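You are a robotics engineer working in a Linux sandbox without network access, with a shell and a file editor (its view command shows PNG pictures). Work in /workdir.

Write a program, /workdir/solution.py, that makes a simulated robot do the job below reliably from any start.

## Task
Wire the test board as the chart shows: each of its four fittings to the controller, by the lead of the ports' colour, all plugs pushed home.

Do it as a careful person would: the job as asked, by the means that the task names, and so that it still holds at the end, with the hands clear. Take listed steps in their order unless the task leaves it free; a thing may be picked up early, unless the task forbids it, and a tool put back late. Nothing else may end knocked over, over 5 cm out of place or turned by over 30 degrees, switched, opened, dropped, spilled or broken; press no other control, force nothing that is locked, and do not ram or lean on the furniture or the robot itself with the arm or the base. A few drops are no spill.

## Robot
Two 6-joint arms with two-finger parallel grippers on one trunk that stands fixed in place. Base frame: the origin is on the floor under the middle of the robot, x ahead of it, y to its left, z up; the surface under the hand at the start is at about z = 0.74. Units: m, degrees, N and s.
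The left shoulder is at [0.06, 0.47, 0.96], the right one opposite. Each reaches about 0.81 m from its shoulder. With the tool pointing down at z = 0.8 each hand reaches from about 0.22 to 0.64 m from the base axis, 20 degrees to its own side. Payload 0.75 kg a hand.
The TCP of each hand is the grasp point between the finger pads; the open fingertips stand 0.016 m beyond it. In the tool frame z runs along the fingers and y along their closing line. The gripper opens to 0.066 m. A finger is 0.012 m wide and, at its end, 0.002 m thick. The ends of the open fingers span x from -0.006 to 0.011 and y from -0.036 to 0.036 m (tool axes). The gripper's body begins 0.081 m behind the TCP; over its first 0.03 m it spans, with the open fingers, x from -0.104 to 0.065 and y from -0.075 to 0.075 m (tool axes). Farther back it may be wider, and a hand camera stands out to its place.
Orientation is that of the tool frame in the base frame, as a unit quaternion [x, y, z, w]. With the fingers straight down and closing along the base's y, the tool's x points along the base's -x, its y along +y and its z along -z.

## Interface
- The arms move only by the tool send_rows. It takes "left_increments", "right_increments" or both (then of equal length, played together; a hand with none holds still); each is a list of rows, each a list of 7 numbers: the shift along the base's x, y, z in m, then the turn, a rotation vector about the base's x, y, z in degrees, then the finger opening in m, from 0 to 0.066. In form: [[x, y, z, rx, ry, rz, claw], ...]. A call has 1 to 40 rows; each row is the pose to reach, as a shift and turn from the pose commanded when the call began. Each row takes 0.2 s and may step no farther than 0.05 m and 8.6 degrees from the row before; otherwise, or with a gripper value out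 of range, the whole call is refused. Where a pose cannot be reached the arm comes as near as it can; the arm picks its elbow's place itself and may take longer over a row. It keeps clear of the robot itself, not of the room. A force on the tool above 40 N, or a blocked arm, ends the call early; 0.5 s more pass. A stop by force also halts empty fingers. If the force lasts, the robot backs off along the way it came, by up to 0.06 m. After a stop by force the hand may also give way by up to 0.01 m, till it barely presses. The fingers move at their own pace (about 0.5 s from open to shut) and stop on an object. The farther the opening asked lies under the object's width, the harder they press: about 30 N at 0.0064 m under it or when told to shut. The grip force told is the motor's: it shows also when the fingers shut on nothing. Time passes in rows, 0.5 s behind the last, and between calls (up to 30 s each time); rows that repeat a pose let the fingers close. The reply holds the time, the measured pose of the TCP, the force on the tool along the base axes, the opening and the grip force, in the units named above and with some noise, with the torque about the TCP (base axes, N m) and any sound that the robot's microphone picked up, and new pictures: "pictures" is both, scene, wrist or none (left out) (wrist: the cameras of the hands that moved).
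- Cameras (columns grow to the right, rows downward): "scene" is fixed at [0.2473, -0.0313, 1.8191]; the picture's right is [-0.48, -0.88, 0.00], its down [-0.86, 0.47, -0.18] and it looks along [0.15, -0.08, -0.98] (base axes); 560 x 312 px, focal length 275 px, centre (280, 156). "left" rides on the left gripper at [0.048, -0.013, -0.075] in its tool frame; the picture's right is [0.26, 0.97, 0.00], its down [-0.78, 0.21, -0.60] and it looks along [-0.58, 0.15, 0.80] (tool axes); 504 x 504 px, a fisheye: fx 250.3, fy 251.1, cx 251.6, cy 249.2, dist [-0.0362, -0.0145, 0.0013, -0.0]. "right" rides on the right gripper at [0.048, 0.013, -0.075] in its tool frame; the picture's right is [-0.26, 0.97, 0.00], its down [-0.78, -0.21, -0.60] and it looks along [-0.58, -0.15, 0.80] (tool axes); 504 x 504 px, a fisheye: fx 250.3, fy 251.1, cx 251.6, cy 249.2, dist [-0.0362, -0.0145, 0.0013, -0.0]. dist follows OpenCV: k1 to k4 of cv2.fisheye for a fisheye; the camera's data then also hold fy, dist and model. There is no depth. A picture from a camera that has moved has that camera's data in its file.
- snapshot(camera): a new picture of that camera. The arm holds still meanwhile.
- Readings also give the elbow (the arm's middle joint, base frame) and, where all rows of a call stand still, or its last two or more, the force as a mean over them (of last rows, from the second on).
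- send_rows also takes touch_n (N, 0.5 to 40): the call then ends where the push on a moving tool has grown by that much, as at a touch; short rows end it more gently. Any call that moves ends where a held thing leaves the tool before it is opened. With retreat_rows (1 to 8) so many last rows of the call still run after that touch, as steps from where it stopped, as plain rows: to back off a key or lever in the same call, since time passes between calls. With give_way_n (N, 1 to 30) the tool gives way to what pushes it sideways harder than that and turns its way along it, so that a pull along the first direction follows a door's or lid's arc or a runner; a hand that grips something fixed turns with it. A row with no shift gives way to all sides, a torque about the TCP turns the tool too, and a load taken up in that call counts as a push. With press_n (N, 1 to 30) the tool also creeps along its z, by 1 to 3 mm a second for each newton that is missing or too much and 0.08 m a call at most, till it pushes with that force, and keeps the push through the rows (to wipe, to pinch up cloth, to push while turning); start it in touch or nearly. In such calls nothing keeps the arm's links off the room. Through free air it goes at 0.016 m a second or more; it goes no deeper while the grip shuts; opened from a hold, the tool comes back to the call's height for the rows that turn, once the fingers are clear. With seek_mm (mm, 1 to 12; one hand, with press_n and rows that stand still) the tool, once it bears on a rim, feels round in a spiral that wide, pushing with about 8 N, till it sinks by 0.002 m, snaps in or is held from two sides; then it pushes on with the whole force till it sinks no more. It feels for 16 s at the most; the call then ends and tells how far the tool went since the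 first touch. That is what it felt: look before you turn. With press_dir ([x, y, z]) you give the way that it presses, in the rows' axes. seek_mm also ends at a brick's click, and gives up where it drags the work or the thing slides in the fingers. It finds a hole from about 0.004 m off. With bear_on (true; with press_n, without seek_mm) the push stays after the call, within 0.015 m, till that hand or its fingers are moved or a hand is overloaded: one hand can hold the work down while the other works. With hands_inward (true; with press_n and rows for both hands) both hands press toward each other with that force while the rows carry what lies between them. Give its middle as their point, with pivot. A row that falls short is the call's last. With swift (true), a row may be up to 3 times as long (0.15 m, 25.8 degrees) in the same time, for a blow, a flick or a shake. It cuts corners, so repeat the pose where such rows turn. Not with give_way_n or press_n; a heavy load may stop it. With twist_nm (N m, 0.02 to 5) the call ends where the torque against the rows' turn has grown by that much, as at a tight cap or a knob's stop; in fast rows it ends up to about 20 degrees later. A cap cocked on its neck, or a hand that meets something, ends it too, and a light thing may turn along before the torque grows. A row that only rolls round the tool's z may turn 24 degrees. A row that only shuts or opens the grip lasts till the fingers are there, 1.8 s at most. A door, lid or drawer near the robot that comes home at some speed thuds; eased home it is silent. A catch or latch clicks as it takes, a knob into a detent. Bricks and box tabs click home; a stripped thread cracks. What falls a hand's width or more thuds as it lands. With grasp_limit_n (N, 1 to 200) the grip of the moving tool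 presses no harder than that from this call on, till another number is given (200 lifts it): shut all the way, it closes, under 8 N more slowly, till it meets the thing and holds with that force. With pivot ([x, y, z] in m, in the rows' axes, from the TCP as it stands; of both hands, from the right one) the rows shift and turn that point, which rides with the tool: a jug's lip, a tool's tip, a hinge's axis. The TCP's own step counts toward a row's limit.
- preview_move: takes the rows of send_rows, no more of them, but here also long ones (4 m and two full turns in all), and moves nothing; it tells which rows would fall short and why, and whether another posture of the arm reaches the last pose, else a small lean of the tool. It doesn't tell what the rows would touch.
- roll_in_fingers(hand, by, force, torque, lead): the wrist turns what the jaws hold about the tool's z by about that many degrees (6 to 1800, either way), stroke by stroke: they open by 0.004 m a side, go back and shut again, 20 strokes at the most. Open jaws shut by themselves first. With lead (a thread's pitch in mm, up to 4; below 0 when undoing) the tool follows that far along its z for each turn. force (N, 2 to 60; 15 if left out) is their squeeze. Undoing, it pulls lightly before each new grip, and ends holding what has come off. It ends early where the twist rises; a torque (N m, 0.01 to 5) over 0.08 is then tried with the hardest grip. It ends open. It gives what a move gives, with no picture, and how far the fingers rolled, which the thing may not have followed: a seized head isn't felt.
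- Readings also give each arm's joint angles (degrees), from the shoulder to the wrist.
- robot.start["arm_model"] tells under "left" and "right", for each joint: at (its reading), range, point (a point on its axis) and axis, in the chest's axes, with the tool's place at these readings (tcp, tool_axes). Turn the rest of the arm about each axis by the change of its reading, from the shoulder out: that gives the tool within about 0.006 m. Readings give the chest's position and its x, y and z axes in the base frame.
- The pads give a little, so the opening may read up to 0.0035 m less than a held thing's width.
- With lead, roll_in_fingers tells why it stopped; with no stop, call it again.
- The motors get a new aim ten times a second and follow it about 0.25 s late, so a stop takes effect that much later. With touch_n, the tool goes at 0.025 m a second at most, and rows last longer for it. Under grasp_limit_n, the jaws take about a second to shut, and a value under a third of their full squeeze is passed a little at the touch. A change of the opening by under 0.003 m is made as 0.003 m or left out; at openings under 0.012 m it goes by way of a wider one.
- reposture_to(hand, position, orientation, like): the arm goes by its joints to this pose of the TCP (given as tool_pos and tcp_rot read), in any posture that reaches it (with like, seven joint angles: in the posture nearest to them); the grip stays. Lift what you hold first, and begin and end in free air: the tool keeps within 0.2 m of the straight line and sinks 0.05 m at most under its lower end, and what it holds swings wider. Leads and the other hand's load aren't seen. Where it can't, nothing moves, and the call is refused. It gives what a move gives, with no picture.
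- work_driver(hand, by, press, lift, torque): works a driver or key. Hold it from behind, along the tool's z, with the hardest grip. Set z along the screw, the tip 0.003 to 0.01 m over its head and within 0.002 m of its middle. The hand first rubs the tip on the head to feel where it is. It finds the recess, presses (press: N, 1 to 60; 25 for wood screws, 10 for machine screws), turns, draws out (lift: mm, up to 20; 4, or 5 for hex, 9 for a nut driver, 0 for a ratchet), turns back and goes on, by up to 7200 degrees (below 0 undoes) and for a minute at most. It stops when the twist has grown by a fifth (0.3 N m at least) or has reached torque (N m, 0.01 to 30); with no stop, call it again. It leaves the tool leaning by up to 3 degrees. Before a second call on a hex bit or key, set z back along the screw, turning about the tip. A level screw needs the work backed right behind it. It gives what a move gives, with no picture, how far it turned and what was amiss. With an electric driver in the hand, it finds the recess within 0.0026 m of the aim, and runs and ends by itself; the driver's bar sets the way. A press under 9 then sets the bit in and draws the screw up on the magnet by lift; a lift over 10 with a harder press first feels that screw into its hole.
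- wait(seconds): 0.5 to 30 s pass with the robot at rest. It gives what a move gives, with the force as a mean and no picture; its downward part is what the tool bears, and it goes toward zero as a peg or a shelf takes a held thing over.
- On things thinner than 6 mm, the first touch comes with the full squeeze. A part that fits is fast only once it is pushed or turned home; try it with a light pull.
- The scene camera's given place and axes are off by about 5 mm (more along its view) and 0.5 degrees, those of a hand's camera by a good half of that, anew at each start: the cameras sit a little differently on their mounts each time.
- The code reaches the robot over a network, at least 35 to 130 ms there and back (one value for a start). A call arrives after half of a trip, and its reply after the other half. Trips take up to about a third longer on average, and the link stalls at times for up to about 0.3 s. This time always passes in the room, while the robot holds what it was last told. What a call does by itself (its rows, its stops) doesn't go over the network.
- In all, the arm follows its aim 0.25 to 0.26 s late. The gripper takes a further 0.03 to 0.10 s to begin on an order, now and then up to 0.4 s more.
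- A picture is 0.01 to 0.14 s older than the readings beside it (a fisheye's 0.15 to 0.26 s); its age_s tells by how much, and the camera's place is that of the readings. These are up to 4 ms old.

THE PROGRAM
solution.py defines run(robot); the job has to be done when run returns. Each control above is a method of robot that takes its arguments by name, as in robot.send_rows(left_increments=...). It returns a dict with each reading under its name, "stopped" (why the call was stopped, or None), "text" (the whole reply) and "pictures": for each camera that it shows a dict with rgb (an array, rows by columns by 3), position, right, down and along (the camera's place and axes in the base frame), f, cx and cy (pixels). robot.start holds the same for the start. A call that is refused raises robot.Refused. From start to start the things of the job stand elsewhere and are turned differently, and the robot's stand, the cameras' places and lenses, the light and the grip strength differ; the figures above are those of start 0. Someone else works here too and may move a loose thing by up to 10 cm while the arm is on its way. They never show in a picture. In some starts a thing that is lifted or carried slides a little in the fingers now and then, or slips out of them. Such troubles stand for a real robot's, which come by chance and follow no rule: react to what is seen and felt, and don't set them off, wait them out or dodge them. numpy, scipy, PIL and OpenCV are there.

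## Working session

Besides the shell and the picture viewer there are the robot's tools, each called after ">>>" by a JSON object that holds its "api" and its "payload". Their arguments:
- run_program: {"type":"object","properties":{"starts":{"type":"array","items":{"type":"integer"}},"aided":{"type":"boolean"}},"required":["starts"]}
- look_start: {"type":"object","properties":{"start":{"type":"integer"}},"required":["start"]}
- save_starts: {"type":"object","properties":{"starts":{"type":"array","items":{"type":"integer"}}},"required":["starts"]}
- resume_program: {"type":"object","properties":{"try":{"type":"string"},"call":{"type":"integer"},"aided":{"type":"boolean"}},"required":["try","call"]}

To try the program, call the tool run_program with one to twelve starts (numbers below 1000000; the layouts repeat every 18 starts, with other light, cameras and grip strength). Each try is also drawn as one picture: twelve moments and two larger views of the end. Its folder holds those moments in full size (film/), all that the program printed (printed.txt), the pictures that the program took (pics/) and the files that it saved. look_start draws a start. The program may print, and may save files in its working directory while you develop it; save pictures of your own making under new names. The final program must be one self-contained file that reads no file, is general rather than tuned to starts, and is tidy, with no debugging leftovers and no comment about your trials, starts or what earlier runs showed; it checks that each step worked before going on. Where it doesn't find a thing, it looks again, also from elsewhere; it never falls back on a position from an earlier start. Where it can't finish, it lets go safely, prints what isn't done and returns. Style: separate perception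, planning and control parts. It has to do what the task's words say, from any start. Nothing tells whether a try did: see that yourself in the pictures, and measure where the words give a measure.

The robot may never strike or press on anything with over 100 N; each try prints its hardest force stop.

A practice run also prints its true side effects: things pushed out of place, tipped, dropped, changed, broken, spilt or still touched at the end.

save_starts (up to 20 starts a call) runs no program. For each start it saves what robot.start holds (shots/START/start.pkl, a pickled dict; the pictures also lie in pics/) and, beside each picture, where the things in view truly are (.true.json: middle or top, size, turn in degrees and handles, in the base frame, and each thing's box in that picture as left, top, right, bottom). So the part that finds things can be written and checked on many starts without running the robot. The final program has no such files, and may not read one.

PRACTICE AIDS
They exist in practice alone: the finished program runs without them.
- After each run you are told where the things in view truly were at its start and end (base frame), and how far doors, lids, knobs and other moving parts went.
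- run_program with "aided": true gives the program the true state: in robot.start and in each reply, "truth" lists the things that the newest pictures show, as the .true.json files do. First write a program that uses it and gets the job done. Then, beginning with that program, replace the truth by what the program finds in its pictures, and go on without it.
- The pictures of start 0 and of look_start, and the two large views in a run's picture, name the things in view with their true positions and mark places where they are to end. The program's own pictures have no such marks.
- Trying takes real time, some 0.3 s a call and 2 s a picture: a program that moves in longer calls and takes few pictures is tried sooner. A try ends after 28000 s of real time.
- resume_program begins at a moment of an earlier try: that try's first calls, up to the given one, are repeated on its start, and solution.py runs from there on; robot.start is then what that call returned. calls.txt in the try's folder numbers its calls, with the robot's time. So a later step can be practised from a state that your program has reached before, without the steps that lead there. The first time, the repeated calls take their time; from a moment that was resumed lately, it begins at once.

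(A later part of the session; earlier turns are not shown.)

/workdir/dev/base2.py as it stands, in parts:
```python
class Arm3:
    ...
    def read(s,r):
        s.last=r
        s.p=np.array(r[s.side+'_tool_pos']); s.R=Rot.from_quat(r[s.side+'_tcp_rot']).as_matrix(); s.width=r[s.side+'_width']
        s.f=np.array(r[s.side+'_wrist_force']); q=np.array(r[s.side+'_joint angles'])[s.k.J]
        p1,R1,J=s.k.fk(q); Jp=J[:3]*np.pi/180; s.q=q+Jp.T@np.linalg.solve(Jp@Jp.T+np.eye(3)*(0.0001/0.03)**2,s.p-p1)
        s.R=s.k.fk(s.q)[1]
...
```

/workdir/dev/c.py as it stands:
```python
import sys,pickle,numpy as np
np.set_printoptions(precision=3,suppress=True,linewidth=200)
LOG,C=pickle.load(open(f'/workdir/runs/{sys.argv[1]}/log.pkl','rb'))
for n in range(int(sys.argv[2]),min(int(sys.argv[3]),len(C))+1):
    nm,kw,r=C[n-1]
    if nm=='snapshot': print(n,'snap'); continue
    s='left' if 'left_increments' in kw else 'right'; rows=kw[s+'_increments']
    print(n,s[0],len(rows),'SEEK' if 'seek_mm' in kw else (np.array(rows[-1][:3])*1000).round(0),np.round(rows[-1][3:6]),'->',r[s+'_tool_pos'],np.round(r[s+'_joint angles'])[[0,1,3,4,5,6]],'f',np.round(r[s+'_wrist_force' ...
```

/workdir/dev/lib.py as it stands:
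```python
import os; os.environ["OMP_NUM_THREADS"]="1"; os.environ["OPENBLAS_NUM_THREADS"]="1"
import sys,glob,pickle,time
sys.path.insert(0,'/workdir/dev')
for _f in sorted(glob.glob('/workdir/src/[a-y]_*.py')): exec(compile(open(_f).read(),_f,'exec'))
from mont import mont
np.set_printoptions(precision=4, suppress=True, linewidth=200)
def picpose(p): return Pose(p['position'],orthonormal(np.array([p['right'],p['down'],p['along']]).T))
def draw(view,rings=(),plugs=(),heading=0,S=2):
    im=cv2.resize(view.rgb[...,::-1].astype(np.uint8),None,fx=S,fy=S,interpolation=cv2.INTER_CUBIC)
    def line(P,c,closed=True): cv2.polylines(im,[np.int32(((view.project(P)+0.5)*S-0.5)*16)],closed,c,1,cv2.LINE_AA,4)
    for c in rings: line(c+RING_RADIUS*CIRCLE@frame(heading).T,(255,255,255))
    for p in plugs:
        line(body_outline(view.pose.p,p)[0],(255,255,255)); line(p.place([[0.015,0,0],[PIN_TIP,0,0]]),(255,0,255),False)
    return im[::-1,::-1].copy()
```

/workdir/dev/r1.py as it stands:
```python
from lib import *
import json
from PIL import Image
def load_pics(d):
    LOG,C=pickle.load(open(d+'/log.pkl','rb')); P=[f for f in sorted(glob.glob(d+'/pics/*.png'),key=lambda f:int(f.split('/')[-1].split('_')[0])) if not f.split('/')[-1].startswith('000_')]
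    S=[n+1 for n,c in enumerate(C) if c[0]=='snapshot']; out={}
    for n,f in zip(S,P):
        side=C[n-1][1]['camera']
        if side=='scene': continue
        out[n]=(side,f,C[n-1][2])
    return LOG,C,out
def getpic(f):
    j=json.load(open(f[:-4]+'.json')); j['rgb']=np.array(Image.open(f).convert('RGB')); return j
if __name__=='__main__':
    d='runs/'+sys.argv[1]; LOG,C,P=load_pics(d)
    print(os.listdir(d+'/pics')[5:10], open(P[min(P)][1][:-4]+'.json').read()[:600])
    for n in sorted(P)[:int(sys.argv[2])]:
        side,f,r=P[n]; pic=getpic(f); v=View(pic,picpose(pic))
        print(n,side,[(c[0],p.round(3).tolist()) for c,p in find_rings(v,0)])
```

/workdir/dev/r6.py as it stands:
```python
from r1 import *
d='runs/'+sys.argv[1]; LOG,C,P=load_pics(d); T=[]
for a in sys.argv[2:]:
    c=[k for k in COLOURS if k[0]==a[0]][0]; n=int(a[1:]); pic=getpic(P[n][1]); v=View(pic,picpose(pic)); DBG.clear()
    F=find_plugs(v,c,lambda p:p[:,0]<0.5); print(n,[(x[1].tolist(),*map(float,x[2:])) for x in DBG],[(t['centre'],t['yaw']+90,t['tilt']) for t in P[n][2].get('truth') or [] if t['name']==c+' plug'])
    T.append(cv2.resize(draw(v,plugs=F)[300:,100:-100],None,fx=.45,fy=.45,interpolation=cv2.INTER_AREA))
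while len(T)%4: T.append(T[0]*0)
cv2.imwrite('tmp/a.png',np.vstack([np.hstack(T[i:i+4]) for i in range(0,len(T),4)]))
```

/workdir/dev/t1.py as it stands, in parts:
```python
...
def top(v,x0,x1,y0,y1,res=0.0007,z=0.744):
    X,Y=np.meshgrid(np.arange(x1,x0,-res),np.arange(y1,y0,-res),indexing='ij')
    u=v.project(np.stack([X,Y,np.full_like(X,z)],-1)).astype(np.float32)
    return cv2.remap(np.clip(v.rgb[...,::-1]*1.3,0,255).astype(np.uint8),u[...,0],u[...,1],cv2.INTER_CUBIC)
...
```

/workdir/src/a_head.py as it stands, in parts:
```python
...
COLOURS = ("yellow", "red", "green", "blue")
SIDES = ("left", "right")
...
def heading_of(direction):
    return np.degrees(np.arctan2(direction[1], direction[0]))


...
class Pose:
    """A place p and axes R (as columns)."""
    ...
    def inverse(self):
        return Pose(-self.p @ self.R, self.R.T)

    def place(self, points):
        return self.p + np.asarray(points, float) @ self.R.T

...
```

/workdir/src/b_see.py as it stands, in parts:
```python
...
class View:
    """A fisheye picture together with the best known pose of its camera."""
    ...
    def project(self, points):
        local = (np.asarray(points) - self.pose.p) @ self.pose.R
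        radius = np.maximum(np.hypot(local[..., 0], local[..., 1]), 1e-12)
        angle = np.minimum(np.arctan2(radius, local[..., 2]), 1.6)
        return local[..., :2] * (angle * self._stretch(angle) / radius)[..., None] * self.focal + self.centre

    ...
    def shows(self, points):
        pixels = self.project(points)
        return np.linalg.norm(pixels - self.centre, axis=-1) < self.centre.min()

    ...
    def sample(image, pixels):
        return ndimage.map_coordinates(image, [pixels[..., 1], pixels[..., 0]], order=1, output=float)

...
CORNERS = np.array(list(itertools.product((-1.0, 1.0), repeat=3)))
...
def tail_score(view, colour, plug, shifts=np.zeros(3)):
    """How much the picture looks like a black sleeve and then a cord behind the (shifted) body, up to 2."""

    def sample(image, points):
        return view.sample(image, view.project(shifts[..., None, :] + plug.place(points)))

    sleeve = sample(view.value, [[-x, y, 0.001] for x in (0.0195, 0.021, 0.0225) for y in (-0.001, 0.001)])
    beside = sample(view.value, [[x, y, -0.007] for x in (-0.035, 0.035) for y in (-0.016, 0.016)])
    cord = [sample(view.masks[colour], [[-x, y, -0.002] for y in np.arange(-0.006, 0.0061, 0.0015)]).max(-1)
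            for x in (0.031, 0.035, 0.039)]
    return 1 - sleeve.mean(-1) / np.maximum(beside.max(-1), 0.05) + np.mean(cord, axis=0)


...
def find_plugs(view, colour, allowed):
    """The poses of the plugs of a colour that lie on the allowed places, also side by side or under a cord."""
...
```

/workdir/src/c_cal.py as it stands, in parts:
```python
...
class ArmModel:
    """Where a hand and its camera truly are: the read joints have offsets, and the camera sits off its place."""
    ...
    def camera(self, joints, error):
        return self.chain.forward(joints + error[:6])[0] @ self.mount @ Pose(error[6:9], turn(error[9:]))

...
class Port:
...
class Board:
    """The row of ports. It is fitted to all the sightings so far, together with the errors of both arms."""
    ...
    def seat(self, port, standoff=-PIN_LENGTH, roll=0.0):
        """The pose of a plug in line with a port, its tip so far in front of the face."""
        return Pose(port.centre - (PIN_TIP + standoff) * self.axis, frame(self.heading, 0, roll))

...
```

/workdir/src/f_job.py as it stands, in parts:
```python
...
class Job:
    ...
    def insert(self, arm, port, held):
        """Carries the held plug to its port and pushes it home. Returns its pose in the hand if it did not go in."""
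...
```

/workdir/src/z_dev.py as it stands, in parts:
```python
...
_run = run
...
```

View /workdir/runs/020_start10/film/11_606s.png

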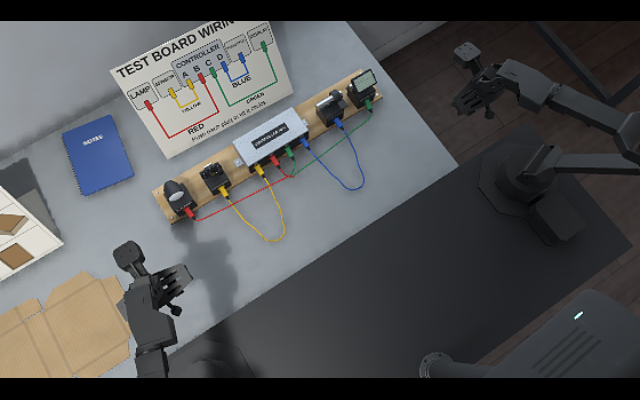

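View /workdir/tmp/a.png

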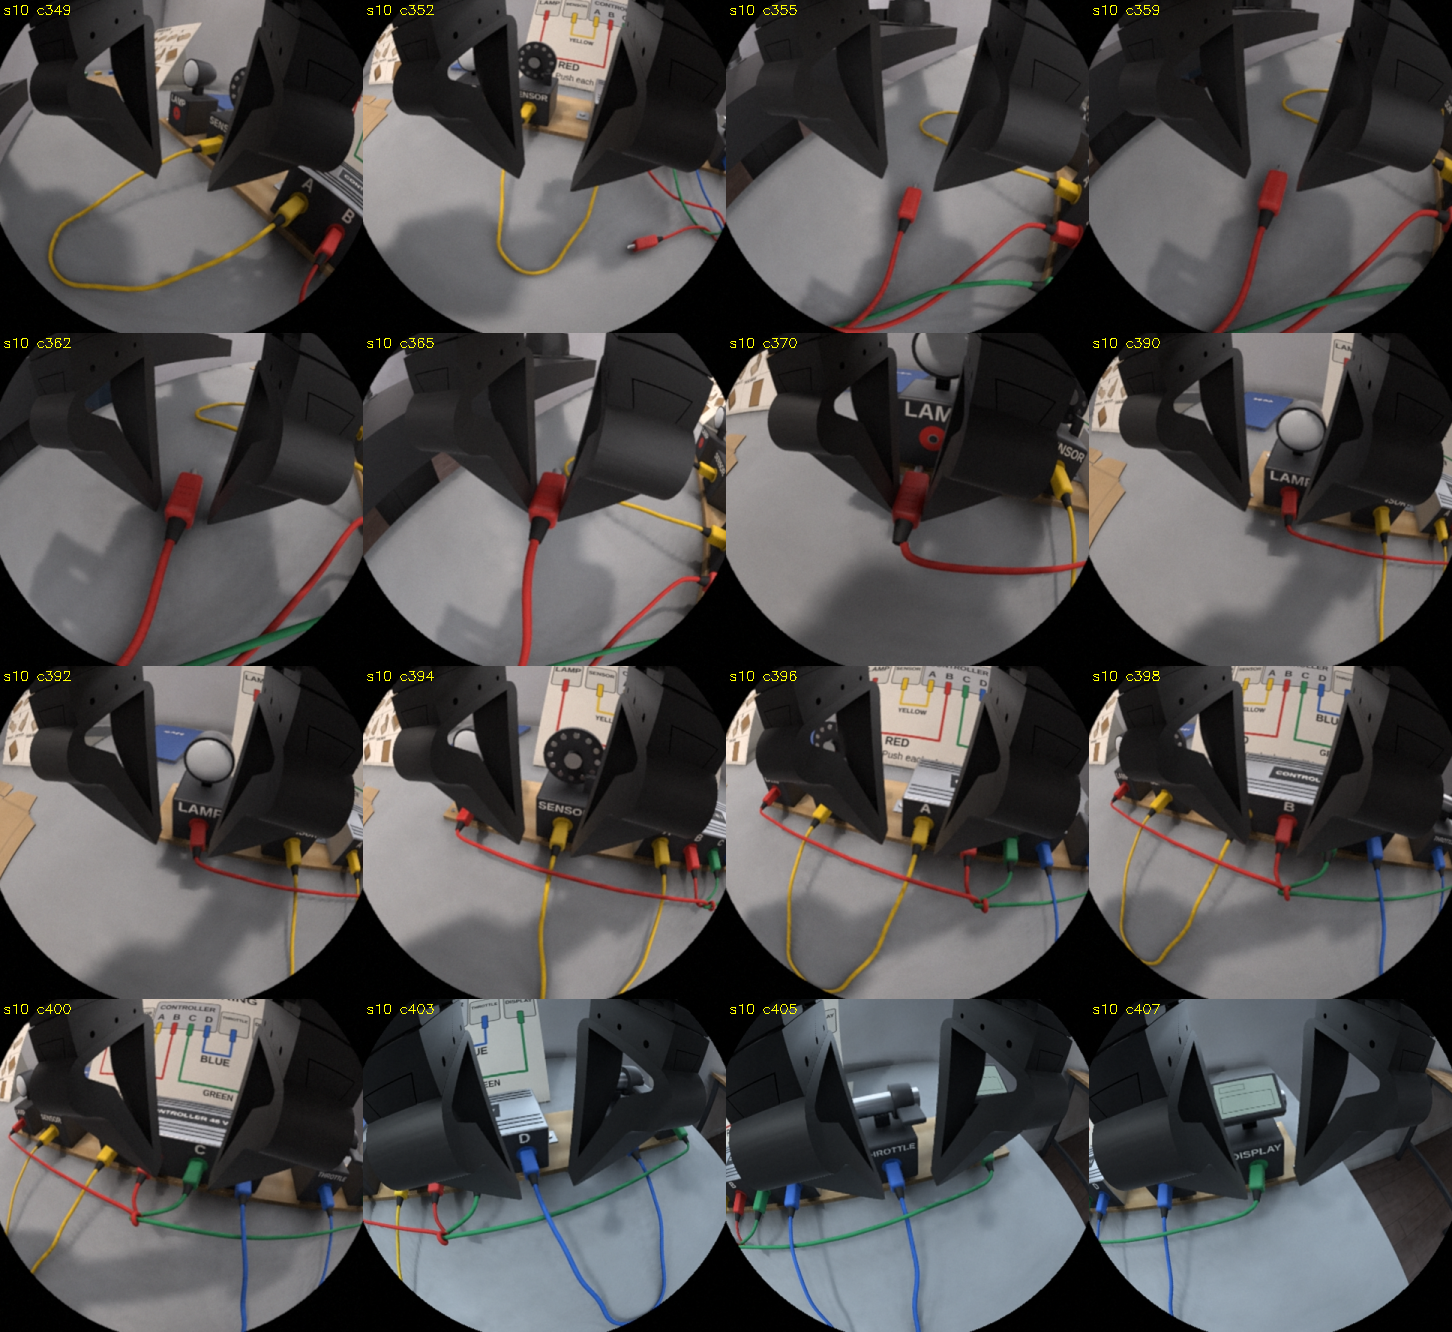

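```bash
cd /workdir; cat > dev/e1.py <<'E'
import sys,glob,pickle,numpy as np
for run in sys.argv[1:]:
  for d in sorted(glob.glob(f'/workdir/runs/{run}*'),key=lambda d:int(d.split('start')[1])):
    LOG,C=pickle.load(open(d+'/log.pkl','rb'))
    T=None
    for nm,kw,r in C[::-1]:
        if r.get('truth') and kw.get('camera')=='scene': T=[t for t in r['truth'] if t['name'].endswith('plug')]; break
    if not T: print(d,'-'); continue
    T.sort(key=lambda t:-t['centre'][1])
    print(d.split('/')[-1],' '.join('%s(%d,%d)'%(t['name'][0],(t['yaw']+180)%180-90,t['tilt']-90) for t in T))
E
python3 dev/e1.py 019 020; grep -n "again\|AGAIN\|check red" runs/020_start12/notes.txt | cut -c1-150; python3 - <<'E'
import pickle
LOG,C=pickle.load(open('/workdir/runs/020_start12/log.pkl','rb'))
for n,(nm,kw,r) in enumerate(C):
    if n>320 and r.get('truth'): print(n+1,[(t['centre'],t['yaw'],t['tilt']) for t in r['truth'] if t['name']=='red plug' and t['centre'][1]>0.2])
E
```

```text
/workdir/runs/019_start8 -
/workdir/runs/019_start10 -
/workdir/runs/019_start15 -
/workdir/runs/019_start16 -
/workdir/runs/020_start10 -
/workdir/runs/020_start11 -
/workdir/runs/020_start12 -
/workdir/runs/020_start13 -
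/workdir/runs/020_start14 -
/workdir/runs/020_start17 -
24:57 check red -0.0005 0.0 False 
194:322 check red 0.0019 0.0 False 
220:362 check red -0.0007 -0.0005 False 
225:373 check red 0.002 0.0003 False 
226:379 again 3 [-2.2 -0.3  0.1]  0.0129 
227:380 again 6 [-2.1 -0.3  0.2]  0.0128 
228:381 again 9 [-2.1 -0.3  0.2]  0.0128 
229:382 again 12 [-1.9  0.1  0.3]  0.0128 
230:383 again 15 [-1.7  0.2  0.1]  0.0128 
231:384 again 18 [-1.6  0.2  0.2]  0.0128 
232:385 again 21 [-1.5  0.2  0.2]  0.0128 
233:385 AGAIN red 0.0017 21  
234:391 check red 0.0013 0.0003 False 
237:397 check red 0.0014 0.0013 False 
240:404 check red -0.0008 -0.0005 False 
322 [([0.479, 0.26, 0.778], -90.0, 94)]
326 [([0.479, 0.26, 0.778], -90.0, 94)]
330 [([0.479, 0.26, 0.778], -90.0, 94)]
333 [([0.479, 0.26, 0.778], -90.0, 94)]
336 [([0.479, 0.26, 0.778], -90.0, 94)]
339 [([0.479, 0.26, 0.778], -90.0, 94)]
360 [([0.479, 0.26, 0.778], -90.0, 94)]
362 [([0.479, 0.26, 0.778], -90.0, 94)]
364 [([0.479, 0.26, 0.778], -90.0, 94)]
366 [([0.479, 0.26, 0.778], -90.0, 94)]
368 [([0.479, 0.26, 0.778], -90.0, 94)]
370 [([0.479, 0.26, 0.778], -90.0, 94)]
373 [([0.479, 0.26, 0.778], -90.0, 94)]
391 [([0.479, 0.26, 0.778], -90.0, 93)]
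393 [([0.479, 0.26, 0.778], -90.0, 93)]
395 [([0.479, 0.26, 0.778], -90.0, 93)]
397 [([0.479, 0.26, 0.778], -90.0, 93)]
399 [([0.479, 0.26, 0.778], -90.0, 93)]
401 [([0.479, 0.26, 0.778], -90.0, 93)]
404 [([0.479, 0.26, 0.778], -90.0, 93)]
406 [([0.479, 0.26, 0.778], -90.0, 93)]
408 [([0.479, 0.26, 0.778], -90.0, 93)]
410 [([0.479, 0.26, 0.778], -90.0, 93)]
412 [([0.479, 0.26, 0.778], -90.0, 93)]
```

```bash
cd /workdir; cat > dev/e1.py <<'E'
import sys,glob,pickle,numpy as np
for run in sys.argv[1:]:
  for d in sorted(glob.glob(f'/workdir/runs/{run}*'),key=lambda d:int(d.split('start')[1])):
    LOG,C=pickle.load(open(d+'/log.pkl','rb'))
    T=[]
    for nm,kw,r in C[::-1]:
        for t in r.get('truth') or []:
            if t['name'].endswith('plug') and len(T)<8 and all(abs(t['centre'][1]-u['centre'][1])>0.02 for u in T): T.append(t)
    if not T: print(d,'-'); continue
    T.sort(key=lambda t:-t['centre'][1])
    print(d.split('/')[-1],' '.join('%s(%d,%d)'%(t['name'][0],(t['yaw']+180)%180-90,t['tilt']-90) for t in T))
E
python3 dev/e1.py 019 020; python3 - <<'E'
import pickle
LOG,C=pickle.load(open('/workdir/runs/020_start10/log.pkl','rb'))
print(C[-1][0],C[-1][1],C[-1][2].keys())
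for n,(nm,kw,r) in enumerate(C):
    if n>335 and r.get('truth'): print(n+1,[(t['centre'],t['yaw'],t['tilt']) for t in r['truth'] if t['name']=='green plug'])
print([t for t in C[-2][2].get('truth') or []][:2])
E
python3 dev/c.py 020_start10 364 389
```

```text
/workdir/runs/019_start8 -
/workdir/runs/019_start10 -
/workdir/runs/019_start15 -
/workdir/runs/019_start16 -
020_start10 r(-1,-1) y(0,1) y(0,2) r(0,3) g(-5,0) b(0,-1) b(0,2) g(-14,1)
020_start11 r(0,1) y(0,0) y(0,2) r(0,3) g(0,1) b(0,-1) b(-1,1) g(-1,2)
020_start12 r(0,3) y(0,0) y(0,2) r(0,2) g(1,-1) b(1,0) b(0,1) g(0,0)
020_start13 r(0,1) y(0,0) y(0,-2) r(0,0) g(1,2) b(0,2) b(0,2) g(0,-2)
020_start14 r(1,2) y(0,2) y(0,3) r(-2,2) g(1,0) b(0,0) b(0,2) g(-1,1)
020_start17 r(1,2) y(0,2) y(0,3) r(-1,0) g(0,1) b(0,3) b(0,1) g(0,2)
send_rows {'right_increments': [[-0.019054764103591693, -0.015309049131269792, 0.01340338507302774, 0.05104233317218768, 0.116216024817503, -0.05956379853628494, 0.028], [-0.037604290001456764, -0.030821017941659257, 0.025851796801193094, 0.09184973512982335, 0.06498498654805647, -0.010015007512305949, 0.028], [-0.056153815899321835, -0.04633298675204878, 0.03830020852935856, 0.14937717375245355, 0.01118044619128318, 0.06607212861448142, 0.028], [-0.0747033417971869, -0.06184495556243824, 0.05074862025752391, 0.22217190125542255, -0.04777325442812849, 0.1698494644117615, 0.028], [-0.09325286769505198, -0.0773569243728277, 0.06319703198568927, 0.3085208550269237, -0.11429290895924407, 0.3023580760233354, 0.028], [-0.111802393592917, -0.09286889318321723, 0.07564544371385473, 0.4064674174395755, -0.19061167606151688, 0.4645264575556246, 0.028], [-0.13035191949078206, -0.10838086199360669, 0.08809385544202009, 0.5138303015636692, -0.278755909855984, 0.6571691576094384, 0.028], [-0.14890144538864714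, -0.12389283080399616, 0.10054226717018544, 0.6282244077425065, -0.38052377411399857, 0.8809858522228219, 0.028], [-0.14890144538864714, -0.12389283080399616, 0.10054226717018544, 0.6282244077425065, -0.38052377411399857, 0.8809858522228219, 0.028]]} dict_keys(['stopped', 'time_s', 'left_tool_pos', 'left_tcp_rot', 'left_wrist_force', 'left_moment', 'left_width', 'left_grasp_force', 'left_joint angles', 'left_elbow', 'right_tool_pos', 'right_tcp_rot', 'right_wrist_force', 'right_moment', 'right_width', 'right_grasp_force', 'right_joint angles', 'right_elbow', "right joints allow a turn about the tool's z of", 'chest position', 'chest axes'])
345 [([0.479, -0.29, 0.778], -90.0, 92), ([0.479, -0.015, 0.779], -90.0, 91)]
349 [([0.479, -0.29, 0.778], -90.0, 92), ([0.479, -0.015, 0.779], -90.0, 91)]
352 [([0.479, -0.29, 0.778], -90.0, 92), ([0.479, -0.015, 0.779], -90.0, 91)]
355 [([0.479, -0.29, 0.778], -90.0, 92), ([0.479, -0.015, 0.779], -90.0, 91)]
359 [([0.479, -0.29, 0.778], -90.0, 92), ([0.479, -0.015, 0.779], -90.0, 91)]
362 [([0.479, -0.29, 0.778], -90.0, 92), ([0.479, -0.015, 0.779], -90.0, 91)]
365 [([0.479, -0.29, 0.778], -91.0, 92), ([0.479, -0.015, 0.779], -90.0, 91)]
370 [([0.478, -0.284, 0.779], -105.0, 91), ([0.479, -0.013, 0.779], -96.0, 90)]
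390 [([0.478, -0.285, 0.779], -104.0, 91), ([0.479, -0.013, 0.779], -95.0, 90)]
392 [([0.478, -0.285, 0.779], -104.0, 91), ([0.479, -0.013, 0.779], -95.0, 90)]
394 [([0.478, -0.285, 0.779], -104.0, 91), ([0.479, -0.013, 0.779], -95.0, 90)]
396 [([0.478, -0.285, 0.779], -104.0, 91), ([0.479, -0.013, 0.779], -95.0, 90)]
398 [([0.478, -0.285, 0.779], -104.0, 91), ([0.479, -0.013, 0.779], -95.0, 90)]
400 [([0.478, -0.285, 0.779], -104.0, 91), ([0.479, -0.013, 0.779], -95.0, 90)]
403 [([0.478, -0.285, 0.779], -104.0, 91), ([0.479, -0.013, 0.779], -95.0, 90)]
405 [([0.478, -0.285, 0.779], -104.0, 91), ([0.479, -0.013, 0.779], -95.0, 90)]
407 [([0.478, -0.285, 0.779], -104.0, 91), ([0.479, -0.013, 0.779], -95.0, 90)]
[{'name': 'red lead', 'centre': [0.432, 0.133, 0.781], 'corners': [[0.408, 0.018, 0.785], [0.456, 0.035, 0.777], [0.455, 0.304, 0.78], [0.45, 0.303, 0.78]], 'top_z': 0.791}, {'name': 'red plug', 'centre': [0.478, 0.307, 0.779], 'size': [0.014, 0.014, 0.05], 'yaw': 89.0, 'tilt': 89, 'foot_top_z': [0.771, 0.788]}]
364 l 6 [-17.  -1.  72.] [-0.  0.  0.] -> [0.3313, 0.023, 0.818] [ 61.  52.  54.  -5.  85. 166.] f [ 4. -7. -3.] 0.013 548.6  
365 snap
366 l 20 [ 91. 292.   2.] [   1.    5. -107.] -> [0.4164, 0.2931, 0.8347] [ 28.  18. 112.  -6.  44.  29.] f [  6. -10.  -4.] 0.013 553.5  
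367 l 8 [ 18.  17. -56.] [ 1. -1.  0.] -> [0.4343, 0.3082, 0.7836] [ 26.  26. 113. -10.  35.  30.] f [-2. -7.  2.] 0.013 555.7  
368 l 3 [12. -4. 17.] [-1. -2.  0.] -> [0.4405, 0.3088, 0.7905] [ 26.  25. 112.  -9.  35.  30.] f [-1. -7. -5.] 0.013 556.9  
369 l 3 [-14.   2. -16.] [ 1.  2. -1.] -> [0.4358, 0.3114, 0.7858] [ 26.  25. 113.  -9.  35.  30.] f [ 1. -7.  2.] 0.013 558.0  
370 snap
371 l 4 [29. -1.  6.] [-0.  5.  1.] -> [0.4583, 0.3106, 0.7882] [ 23.  30. 102.  -4.  46.  24.] f [-6. -2.  2.] 0.013 559.8  
372 l 3 [ 3. -0.  0.] [-0.  0. -0.] -> [0.4606, 0.3105, 0.7886] [ 23.  30. 102.  -4.  46.  23.] f [-6. -3.  0.] 0.013 560.9  
373 l 3 [ 3. -0.  0.] [ 0. -0.  0.] -> [0.4632, 0.3103, 0.789] [ 23.  31. 101.  -4.  47.  23.] f [-7. -2.  2.] 0.013 562.1  
374 l 3 [ 3. -0. -0.] [0. 0. 0.] -> [0.4664, 0.3102, 0.7887] [ 23.  31. 100.  -4.  47.  23.] f [-7. -3.  2.] 0.013 563.3  
375 l 3 [ 2. -0.  0.] [ 0. -0.  0.] -> [0.4683, 0.3097, 0.788] [ 23.  32. 100.  -4.  48.  23.] f [-7. -2.  3.] 0.013 564.4  
376 l 3 [2. 0. 1.] [0. 0. 0.] -> [0.4691, 0.31, 0.7888] [23. 32. 99. -4. 48. 23.] f [-6. -2.  3.] 0.013 565.6  
377 l 3 [6. 2. 2.] [-0. -1.  0.] -> [0.4714, 0.3093, 0.7897] [23. 32. 99. -4. 48. 22.] f [-7. -2.  2.] 0.013 566.8  
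378 l 3 [ 2.  0. -0.] [0. 0. 0.] -> [0.4726, 0.3094, 0.7897] [22. 32. 98. -4. 48. 22.] f [-13.  -1.   4.] 0.013 568.0  
379 l 3 [ 1.  0. -0.] [0. 0. 0.] -> [0.4728, 0.3094, 0.7897] [22. 32. 98. -4. 48. 22.] f [-14.  -1.   4.] 0.013 569.1  
380 l 3 [5. 2. 2.] [-0. -1.  0.] -> [0.4741, 0.3093, 0.7896] [22. 32. 98. -4. 49. 22.] f [-15.  -1.   5.] 0.013 570.3  
381 l 3 [ 1.  0. -0.] [0. 0. 0.] -> [0.4745, 0.3093, 0.7895] [22. 32. 98. -4. 49. 22.] f [-17.  -1.   5.] 0.013 571.5  
382 l 3 [5. 2. 2.] [-0. -1.  0.] -> [0.4754, 0.3094, 0.7896] [22. 32. 98. -4. 49. 22.] f [-17.  -2.   5.] 0.013 572.6  
383 l 3 [6. 2. 2.] [-0. -1.  0.] -> [0.4771, 0.3092, 0.7895] [22. 32. 98. -4. 49. 22.] f [-17.  -2.   3.] 0.013 573.8  
384 l 3 [2. 0. 0.] [ 0. -0.  0.] -> [0.4797, 0.3093, 0.7893] [22. 33. 97. -4. 48. 22.] f [-24.  -1.   3.] 0.013 575.0 snap 
385 l 4 [-19.  -9.  -7.] [ 1.  3. -1.] -> [0.4796, 0.3095, 0.7895] [22. 33. 97. -4. 48. 22.] f [-0. -4.  4.] 0.013 576.3  
386 l 4 [0. 0. 0.] [0. 0. 0.] -> [0.4815, 0.3145, 0.7895] [22. 33. 97. -4. 48. 21.] f [ 1. -3.  1.] 0.0282 577.9  
387 l 5 [ 4.  1. 38.] [-0. -1. -0.] -> [0.4814, 0.3212, 0.8178] [21. 29. 97. -4. 53. 21.] f [ 0. -0. -4.] 0.0279 579.5  
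388 l 4 [ 1.  8. 41.] [1. 0. 0.] -> [0.4848, 0.3296, 0.8579] [20. 25. 94. -5. 60. 20.] f [ 0. -0. -4.] 0.0279 580.8  
389 l 4 [-68. -17.  -4.] [-1. -7. -1.] -> [0.4212, 0.3145, 0.8616] [ 26.  13. 114.  -9.  45.  29.] f [ 6. -1. -2.] 0.0279 582.3  
```

```bash
cd /workdir; cat > dev/l1.py <<'E'
import sys,glob,pickle,numpy as np
np.set_printoptions(precision=3,suppress=True,linewidth=200)
for run in sys.argv[1:]:
  for d in sorted(glob.glob(f'/workdir/runs/{run}*'),key=lambda d:int(d.split('start')[1])):
    LOG,C=pickle.load(open(d+'/log.pkl','rb')); col=None
    for e in LOG:
        if e['tag']=='PLAN': col=e['a'][0]
        if e['tag']=='LAY':
            p,h=e['a'][:2]
            for nm,kw,r in C[e['n']+3:]:
                T=[t for t in r.get('truth') or [] if t['name']==col+' plug']
                if len(T)==2:
                    T.sort(key=lambda t:np.linalg.norm(p-t['centre'])); a,b=T; off=np.array(b['centre'])-p
                    print(d.split('/')[-1],col[0],'laid',round(h),'partner',off[:2],'seated' if b['centre'][2]>0.77 else 'loose %d'%(b['yaw']+90),'-> shift',(a['centre']-p)[:2],'heading',(a['yaw']+90+90)%180-90,'tilt',a['tilt']); break
E
python3 dev/l1.py 020; sed -n 1,80p dev/w1.py
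```

```text
020_start10 r laid 0 partner [ 0.053 -0.12 ] loose 20 -> shift [0.004 0.005] heading 31.0 tilt 90
020_start10 g laid 0 partner [0.092 0.114] seated -> shift [ 0.01  -0.003] heading -34.0 tilt 90
020_start11 g laid 0 partner [0.072 0.112] seated -> shift [ 0.008 -0.008] heading -34.0 tilt 90
020_start12 r laid 0 partner [ 0.062 -0.112] seated -> shift [0.005 0.01 ] heading 32.0 tilt 90
020_start12 g laid 1 partner [0.062 0.112] seated -> shift [ 0.    -0.007] heading -31.0 tilt 90
020_start13 r laid 0 partner [-0.051 -0.117] loose -22 -> shift [-0.006  0.007] heading 0.0 tilt 90
020_start13 g laid -1 partner [0.01  0.132] loose 11 -> shift [-0.002  0.006] heading -9.0 tilt 90
020_start13 y laid -1 partner [0.014 0.146] loose 13 -> shift [-0.004  0.001] heading -12.0 tilt 90
020_start13 b laid 0 partner [ 0.105 -0.093] loose 6 -> shift [0.009 0.015] heading 38.0 tilt 90
020_start14 r laid 0 partner [0.047 0.033] loose -16 -> shift [ 0.009 -0.002] heading -8.0 tilt 90
020_start14 r laid 0 partner [0.068 0.274] seated -> shift [-0.005  0.001] heading -51.0 tilt 90
020_start14 r laid 0 partner [0.068 0.274] seated -> shift [-0.004  0.002] heading -49.0 tilt 90
020_start14 g laid 0 partner [0.067 0.112] seated -> shift [ 0.004 -0.01 ] heading -33.0 tilt 90
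020_start17 g laid 0 partner [0.072 0.116] seated -> shift [ 0.009 -0.001] heading -27.0 tilt 90
020_start17 r laid 0 partner [0.07  0.279] seated -> shift [-0.002  0.007] heading -53.0 tilt 90
020_start17 r laid 0 partner [0.07  0.279] seated -> shift [-0.001  0.003] heading -50.0 tilt 90
020_start17 r laid 0 partner [0.07 0.28] seated -> shift [-0.     0.006] heading -47.0 tilt 90
from lib import *
LAY=pickle.load(open('tmp/lay.pkl','rb'))
OFF=np.array([.30,.19,.075,.025,-.025,-.075,-.19,-.30]); CO=['red','yellow','yellow','red','green','blue','blue','green']
KN={0:(.545,-.04),1:(.545,.06),2:(.545,-.04),4:(.495,.01),5:(.495,-.09),7:(.495,.11),9:(.495,.06),15:(.545,.06),17:(.545,.06)}
for st,(xc,yc) in KN.items():
    S=pickle.load(open(f'shots/{st}/start.pkl','rb')); models={s:ArmModel(S,s) for s in SIDES}; b=Board(models)
    b.ports=[Port(c,[xc,yc+o,PORT_Z]) for c,o in zip(CO,OFF)]
    loose={c:[Pose(t['centre'],frame(t['yaw']+90)) for t in LAY[st][2] if t['name'].startswith(c)] for c in COLOURS}
    out=[];t0=time.time(); cnt=dict.fromkeys(COLOURS,0)
    while any(loose.values()):
        leads=[Lead.of(b,loose,c) for c in COLOURS]; m=next_move(models,b,leads,lambda c:cnt[c]<3); col=m.port.colour
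        cov=sum(l.cover(m.plug) for l in leads); loose[col].remove(m.plug)
        if m.spots:
            c,sp=best_spot(models[m.side],b,m.grip.held(),m.spots); loose[col].append(sp); cnt[col]+=1
            out.append('[%s %d,%d>%d,%d c%.1f%s]'%(col[0],b.gap(m.plug.p)*1000,(m.plug.p[1]-yc)*1000,b.gap(sp.p)*1000,(sp.p[1]-yc)*1000,m.cost,''))
        else: m.port.plugged=True; out.append('%s%d%s'%(col[0],b.ports.index(m.port),'(%.1f)'%cov if cov>0.7 else ''))
    print(st,' '.join(out),'%.1fs'%(time.time()-t0))
```

```bash
cd /workdir; python3 - <<'E'
s=open('src/b_see.py').read()
s=s.replace("""    sleeve = sample(view.value, [[-x, y, 0.001] for x in (0.0195, 0.021, 0.0225) for y in (-0.001, 0.001)])
""","""    sleeve = [sample(view.value, [[-x - d, y, z] for d in (0, 0.002) for y in (-0.001, 0.001)]).mean(-1)
              for x, z in ((0.02, 0.001), (0.018, 0.004))]
""")
s=s.replace("return 1 - sleeve.mean(-1) / np.maximum","return 1 - np.min(sleeve, axis=0) / np.maximum")
open('src/b_see.py','w').write(s)
E
python3 dev/r6.py 020_start17 r369 r375 r381 r414 r417; cat dev/t1.py; cat dev/h2.py | head -40
```

```text
369 [([0.463, 0.091, 0.75, -51.74], 0.94, 1.62, 1.4, 1.0)] [([0.529, 0.36, 0.778], 1.0, 92), ([0.467, 0.092, 0.75], -50.0, 79)]
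375 [([0.463, 0.091, 0.75, -51.751], 0.94, 1.61, 1.41, 1.0)] [([0.529, 0.36, 0.778], 1.0, 92), ([0.467, 0.092, 0.75], -50.0, 79)]
381 [([0.463, 0.091, 0.75, -51.656], 0.96, 1.64, 1.39, 1.0)] [([0.529, 0.36, 0.778], 1.0, 92), ([0.467, 0.092, 0.75], -50.0, 79)]
414 [([0.466, 0.091, 0.749, -53.259], 0.94, 1.59, 1.38, 1.0)] [([0.529, 0.36, 0.778], 1.0, 92), ([0.469, 0.092, 0.75], -52.0, 78)]
417 [([0.478, 0.091, 0.752, -60.864], 0.74, 1.59, 1.32, 1.0)] [([0.529, 0.36, 0.778], 1.0, 92), ([0.469, 0.092, 0.75], -52.0, 78)]
from r1 import *
def top(v,x0,x1,y0,y1,res=0.0007,z=0.744):
    X,Y=np.meshgrid(np.arange(x1,x0,-res),np.arange(y1,y0,-res),indexing='ij')
    u=v.project(np.stack([X,Y,np.full_like(X,z)],-1)).astype(np.float32)
    return cv2.remap(np.clip(v.rgb[...,::-1]*1.3,0,255).astype(np.uint8),u[...,0],u[...,1],cv2.INTER_CUBIC)
if __name__=='__main__':
    T=[]
    for run,n,yc in (('018_start10',66,0.03),('019_start10',44,0.03),('019_start10',46,0.03),('019_start10',79,0.03),('019_start10',193,0.0),('019_start10',321,0.0)):
        LOG,C,P=load_pics('runs/'+run); pic=getpic(P[n][1]); v=View(pic,picpose(pic))
        im=top(v,0.2,0.5,yc-.16,yc+.16); cv2.putText(im,'%s %d'%(run,n),(3,14),0,.5,(0,255,255),1); T.append(im[:428,:457])
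    cv2.imwrite('tmp/a.png',np.vstack([np.hstack(T[:3]),np.hstack(T[3:])]))
from r1 import *
OLD={}
for f in ('src/a_head.py','tmp/b_see_019.py'): exec(open(f).read(),OLD)
S=[];T=[]
for d in sorted(glob.glob('runs/01[7-9]*')):
    LOG,C=pickle.load(open(d+'/log.pkl','rb'))
    for e in LOG:
        if e['tag']=='inhand' and (e['n']%2==0 or e['a'][0]<.65):
            v=View(e['pic'],Pose(*e['cam'])); p,s=track_held(v,e['colour'],Pose(*e['prior'])); o=Pose(*e['plug'])
            t=min([t for t in e['truth'] if t['name']==e['colour']+' plug'],key=lambda t:np.linalg.norm(t['centre']-p.p))
            S.append((e['a'][0],s,*((o.inverse()@p).p*1000),np.degrees(np.arcsin(p.R[2,0]))-(t['tilt']-90),np.degrees(np.arcsin(o.R[2,0]))-(t['tilt']-90),COLOURS.index(e['colour'])))
            if s<.65 or e['a'][0]<.6 or abs(S[-1][5])>4: print(d,e['n'],e['colour'],np.round(S[-1],2),t['tilt'])
    e=[e for e in LOG if e['tag'] in('check','pick')][2]
    if len(T)<8 and d[-2:] in ('t0','10','t4','t8','15','16','t9'):
        v=View(e['pic'],Pose(*e['cam'])); im=(v.rgb[...,::-1]*0.6).astype(np.uint8)
        for c,col in zip(COLOURS,((0,255,255),(0,0,255),(0,255,0),(255,80,0))): im[v.masks[c]>0]=col
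        T.append(cv2.resize(im[::-1,::-1],(330,330),interpolation=cv2.INTER_AREA))
S=np.array(S); print(len(S),S.mean(0),S.std(0))
for c in range(4): print(COLOURS[c],S[S[:,-1]==c].mean(0).round(2))
cv2.imwrite('tmp/a.png',np.vstack([np.hstack(T[:4]),np.hstack(T[4:8])]))
```

```bash
cd /workdir; cat >> dev/r1.py <<'E'
def restore(d,e):
    """board, models, loose from a map note"""
    st=d.split('start')[-1]; f=d+'/start.pkl'
    S=pickle.load(open(f if os.path.exists(f) else f'/workdir/shots/{int(st)}/start.pkl','rb')); models={s:ArmModel(S,s) for s in SIDES}; b=Board(models); b.heading=e['heading']
    for s in SIDES: models[s].error=e['errors'][s]
    for c,p,pl,fl in e['ports']:
        b.ports.append(Port(c,p)); b.ports[-1].plugged=pl; b.ports[-1].failures=fl
    return b,models,{c:[Pose(*x) for x in v] for c,v in e['loose'].items()}
def calview(P,n,models):
    side,f,r=P[n]; m=models[side]; return View(getpic(f),m.camera(np.array(r[side+'_joint angles'])[m.chain.used],m.error))
E
cat > dev/d2.py <<'E'
from r1 import *
from multiprocessing import Pool
def job(d):
    LOG,C,P=load_pics(d); M=[e for e in LOG if e['tag']=='map']; skip={e['n'] for e in LOG if e['tag'] in('pick','inhand')}; out=[]; good=0; err=[]
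    for n in P:
        if n in skip: continue
        b,models,_=restore(d,M[-1]); T=[t for t in P[n][2].get('truth') or [] if t['name'].endswith('plug')]
        for p in b.ports: p.plugged=any(np.linalg.norm(b.seat(p).p-t['centre'])<0.012 for t in T)
        v=calview(P,n,models)
        for c in COLOURS:
            L=[t for t in T if t['name']==c+' plug' and t['centre'][2]<0.772]
            if all(p.plugged for p in b.ports if p.colour==c): continue
            F=find_plugs(v,c,functools.partial(b.open_table,v.pose.p,c))
            for f in F:
                t=min(L,key=lambda t:np.linalg.norm(f.p-t['centre']),default=None)
                if t is None or np.linalg.norm(f.p-t['centre'])>0.018 or abs((heading_of(f.R[:,0])-t['yaw'])%180-90)>15: out.append('F%s%d'%(c[0],n))
                else: good+=1
            for t in L:
                x=np.array(t['centre']); l=v.pose.inverse().place(x)
                if np.linalg.norm(l)<0.24 and v.shows(x+CORNERS*0.02).all() and not any(np.linalg.norm(f.p-x)<0.018 for f in F) and v.sample(v.masks[c],v.project(x+CORNERS*0.006)).mean()>0.4: out.append('m%s%d'%(c[0],n))
    return d,good,' '.join(out)
if __name__=='__main__':
    with Pool(2) as p:
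        for r in p.imap(job,[d for a in sys.argv[1:] for d in sorted(glob.glob('runs/'+a+'*'))]): print(*r)
E
python3 - <<'E'
s=open('/workdir/src/z_dev.py').read()
s=s.replace("    try:\n        _run(","    _pk.dump(dict(robot.start), open('start.pkl', 'wb'))\n    try:\n        _run(")
open('/workdir/src/z_dev.py','w').write(s)
E
time python3 dev/d2.py 020
```

```text
multiprocessing.pool.RemoteTraceback: 
"""
Traceback (most recent call last):
  File "/workdir/dev/d2.py", line 9, in job
    v=calview(P,n,models)
  File "/workdir/dev/r1.py", line 29, in calview
    side,f,r=P[n]; m=models[side]; return View(getpic(f),m.camera(np.array(r[side+'_joint angles'])[m.chain.used],m.error))
                                                                           ~^^^^^^^^^^^^^^^^^^^^^^
KeyError: 'left_joint angles'
"""

The above exception was the direct cause of the following exception:

Traceback (most recent call last):
  File "/workdir/dev/d2.py", line 24, in <module>
    for r in p.imap(job,[d for a in sys.argv[1:] for d in sorted(glob.glob('runs/'+a+'*'))]): print(*r)
             ~~~~~~^^^^^^^^^^^^^^^^^^^^^^^^^^^^^^^^^^^^^^^^^^^^^^^^^^^^^^^^^^^^^^^^^^^^^^^^^
KeyError: 'left_joint angles'

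real	0m1.702s
user	0m1.488s
sys	0m0.467s
```

```bash
cd /workdir; python3 - <<'E'
s=open('dev/r1.py').read()
s=s.replace("out[n]=(side,f,C[n-1][2])","out[n]=(side,f,{**next((c[2] for c in C[n-1::-1] if 'left_joint angles' in c[2]),{}),**C[n-1][2]})")
open('dev/r1.py','w').write(s)
E
time python3 dev/d2.py 020
```

```text
runs/020_start10 144 Fr352 Fr355
runs/020_start11 83 mr92
runs/020_start12 88 
runs/020_start13 95 mb176
runs/020_start14 101 
runs/020_start17 146 mr447 mr469
real	1m45.645s
user	2m56.788s
sys	0m2.146s
```

```bash
cd /workdir; cat > dev/t2.py <<'E'
from t1 import *
d='runs/'+sys.argv[1]; LOG,C,P=load_pics(d); M=[e for e in LOG if e['tag']=='map']; b,models,_=restore(d,M[-1]); T=[]; yc=float(sys.argv[2])
for n in map(int,sys.argv[3:]):
    v=calview(P,n,models); im=top(v,0.2,0.52,yc-.17,yc+.17); cv2.putText(im,'%d'%n,(3,14),0,.5,(0,255,255),1); T.append(im[:457,:485])
while len(T)%3: T.append(T[0]*0)
cv2.imwrite('tmp/a.png',np.vstack([np.hstack(T[i:i+3]) for i in range(0,len(T),3)]))
E
python3 - <<'E'
import sys; sys.path.insert(0,'/workdir/dev')
from r1 import *
LOG,C,P=load_pics('/workdir/runs/020_start10'); print([(n,P[n][0][0],np.round(P[n][2][P[n][0]+'_tool_pos'],2).tolist()) for n in P if n<75])
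E
python3 dev/t2.py 020_start10 0.0 9 11 20 22 40 42
```

```text
[(3, 'l', [0.36, 0.36, 0.92]), (5, 'l', [0.38, 0.24, 0.87]), (7, 'l', [0.36, 0.15, 0.93]), (9, 'l', [0.38, 0.06, 0.86]), (11, 'l', [0.35, -0.03, 0.9]), (14, 'r', [0.36, -0.36, 0.92]), (16, 'r', [0.38, -0.24, 0.87]), (18, 'r', [0.36, -0.15, 0.93]), (20, 'r', [0.38, -0.06, 0.86]), (22, 'r', [0.35, 0.03, 0.9]), (25, 'l', [0.4, 0.33, 0.86]), (27, 'l', [0.4, 0.24, 0.86]), (29, 'l', [0.4, 0.15, 0.86]), (31, 'l', [0.4, 0.06, 0.86]), (33, 'l', [0.39, -0.02, 0.86]), (36, 'r', [0.4, -0.33, 0.86]), (38, 'r', [0.4, -0.24, 0.86]), (40, 'r', [0.4, -0.15, 0.86]), (42, 'r', [0.4, -0.06, 0.86]), (44, 'r', [0.39, 0.02, 0.86]), (48, 'l', [0.41, 0.06, 0.83]), (52, 'l', [0.42, 0.06, 0.79]), (55, 'l', [0.42, 0.06, 0.76]), (58, 'l', [0.41, 0.06, 0.83]), (66, 'l', [0.34, 0.15, 0.86]), (68, 'l', [0.35, 0.07, 0.86]), (70, 'l', [0.38, 0.02, 0.86]), (73, 'l', [0.45, 0.02, 0.84])]
```

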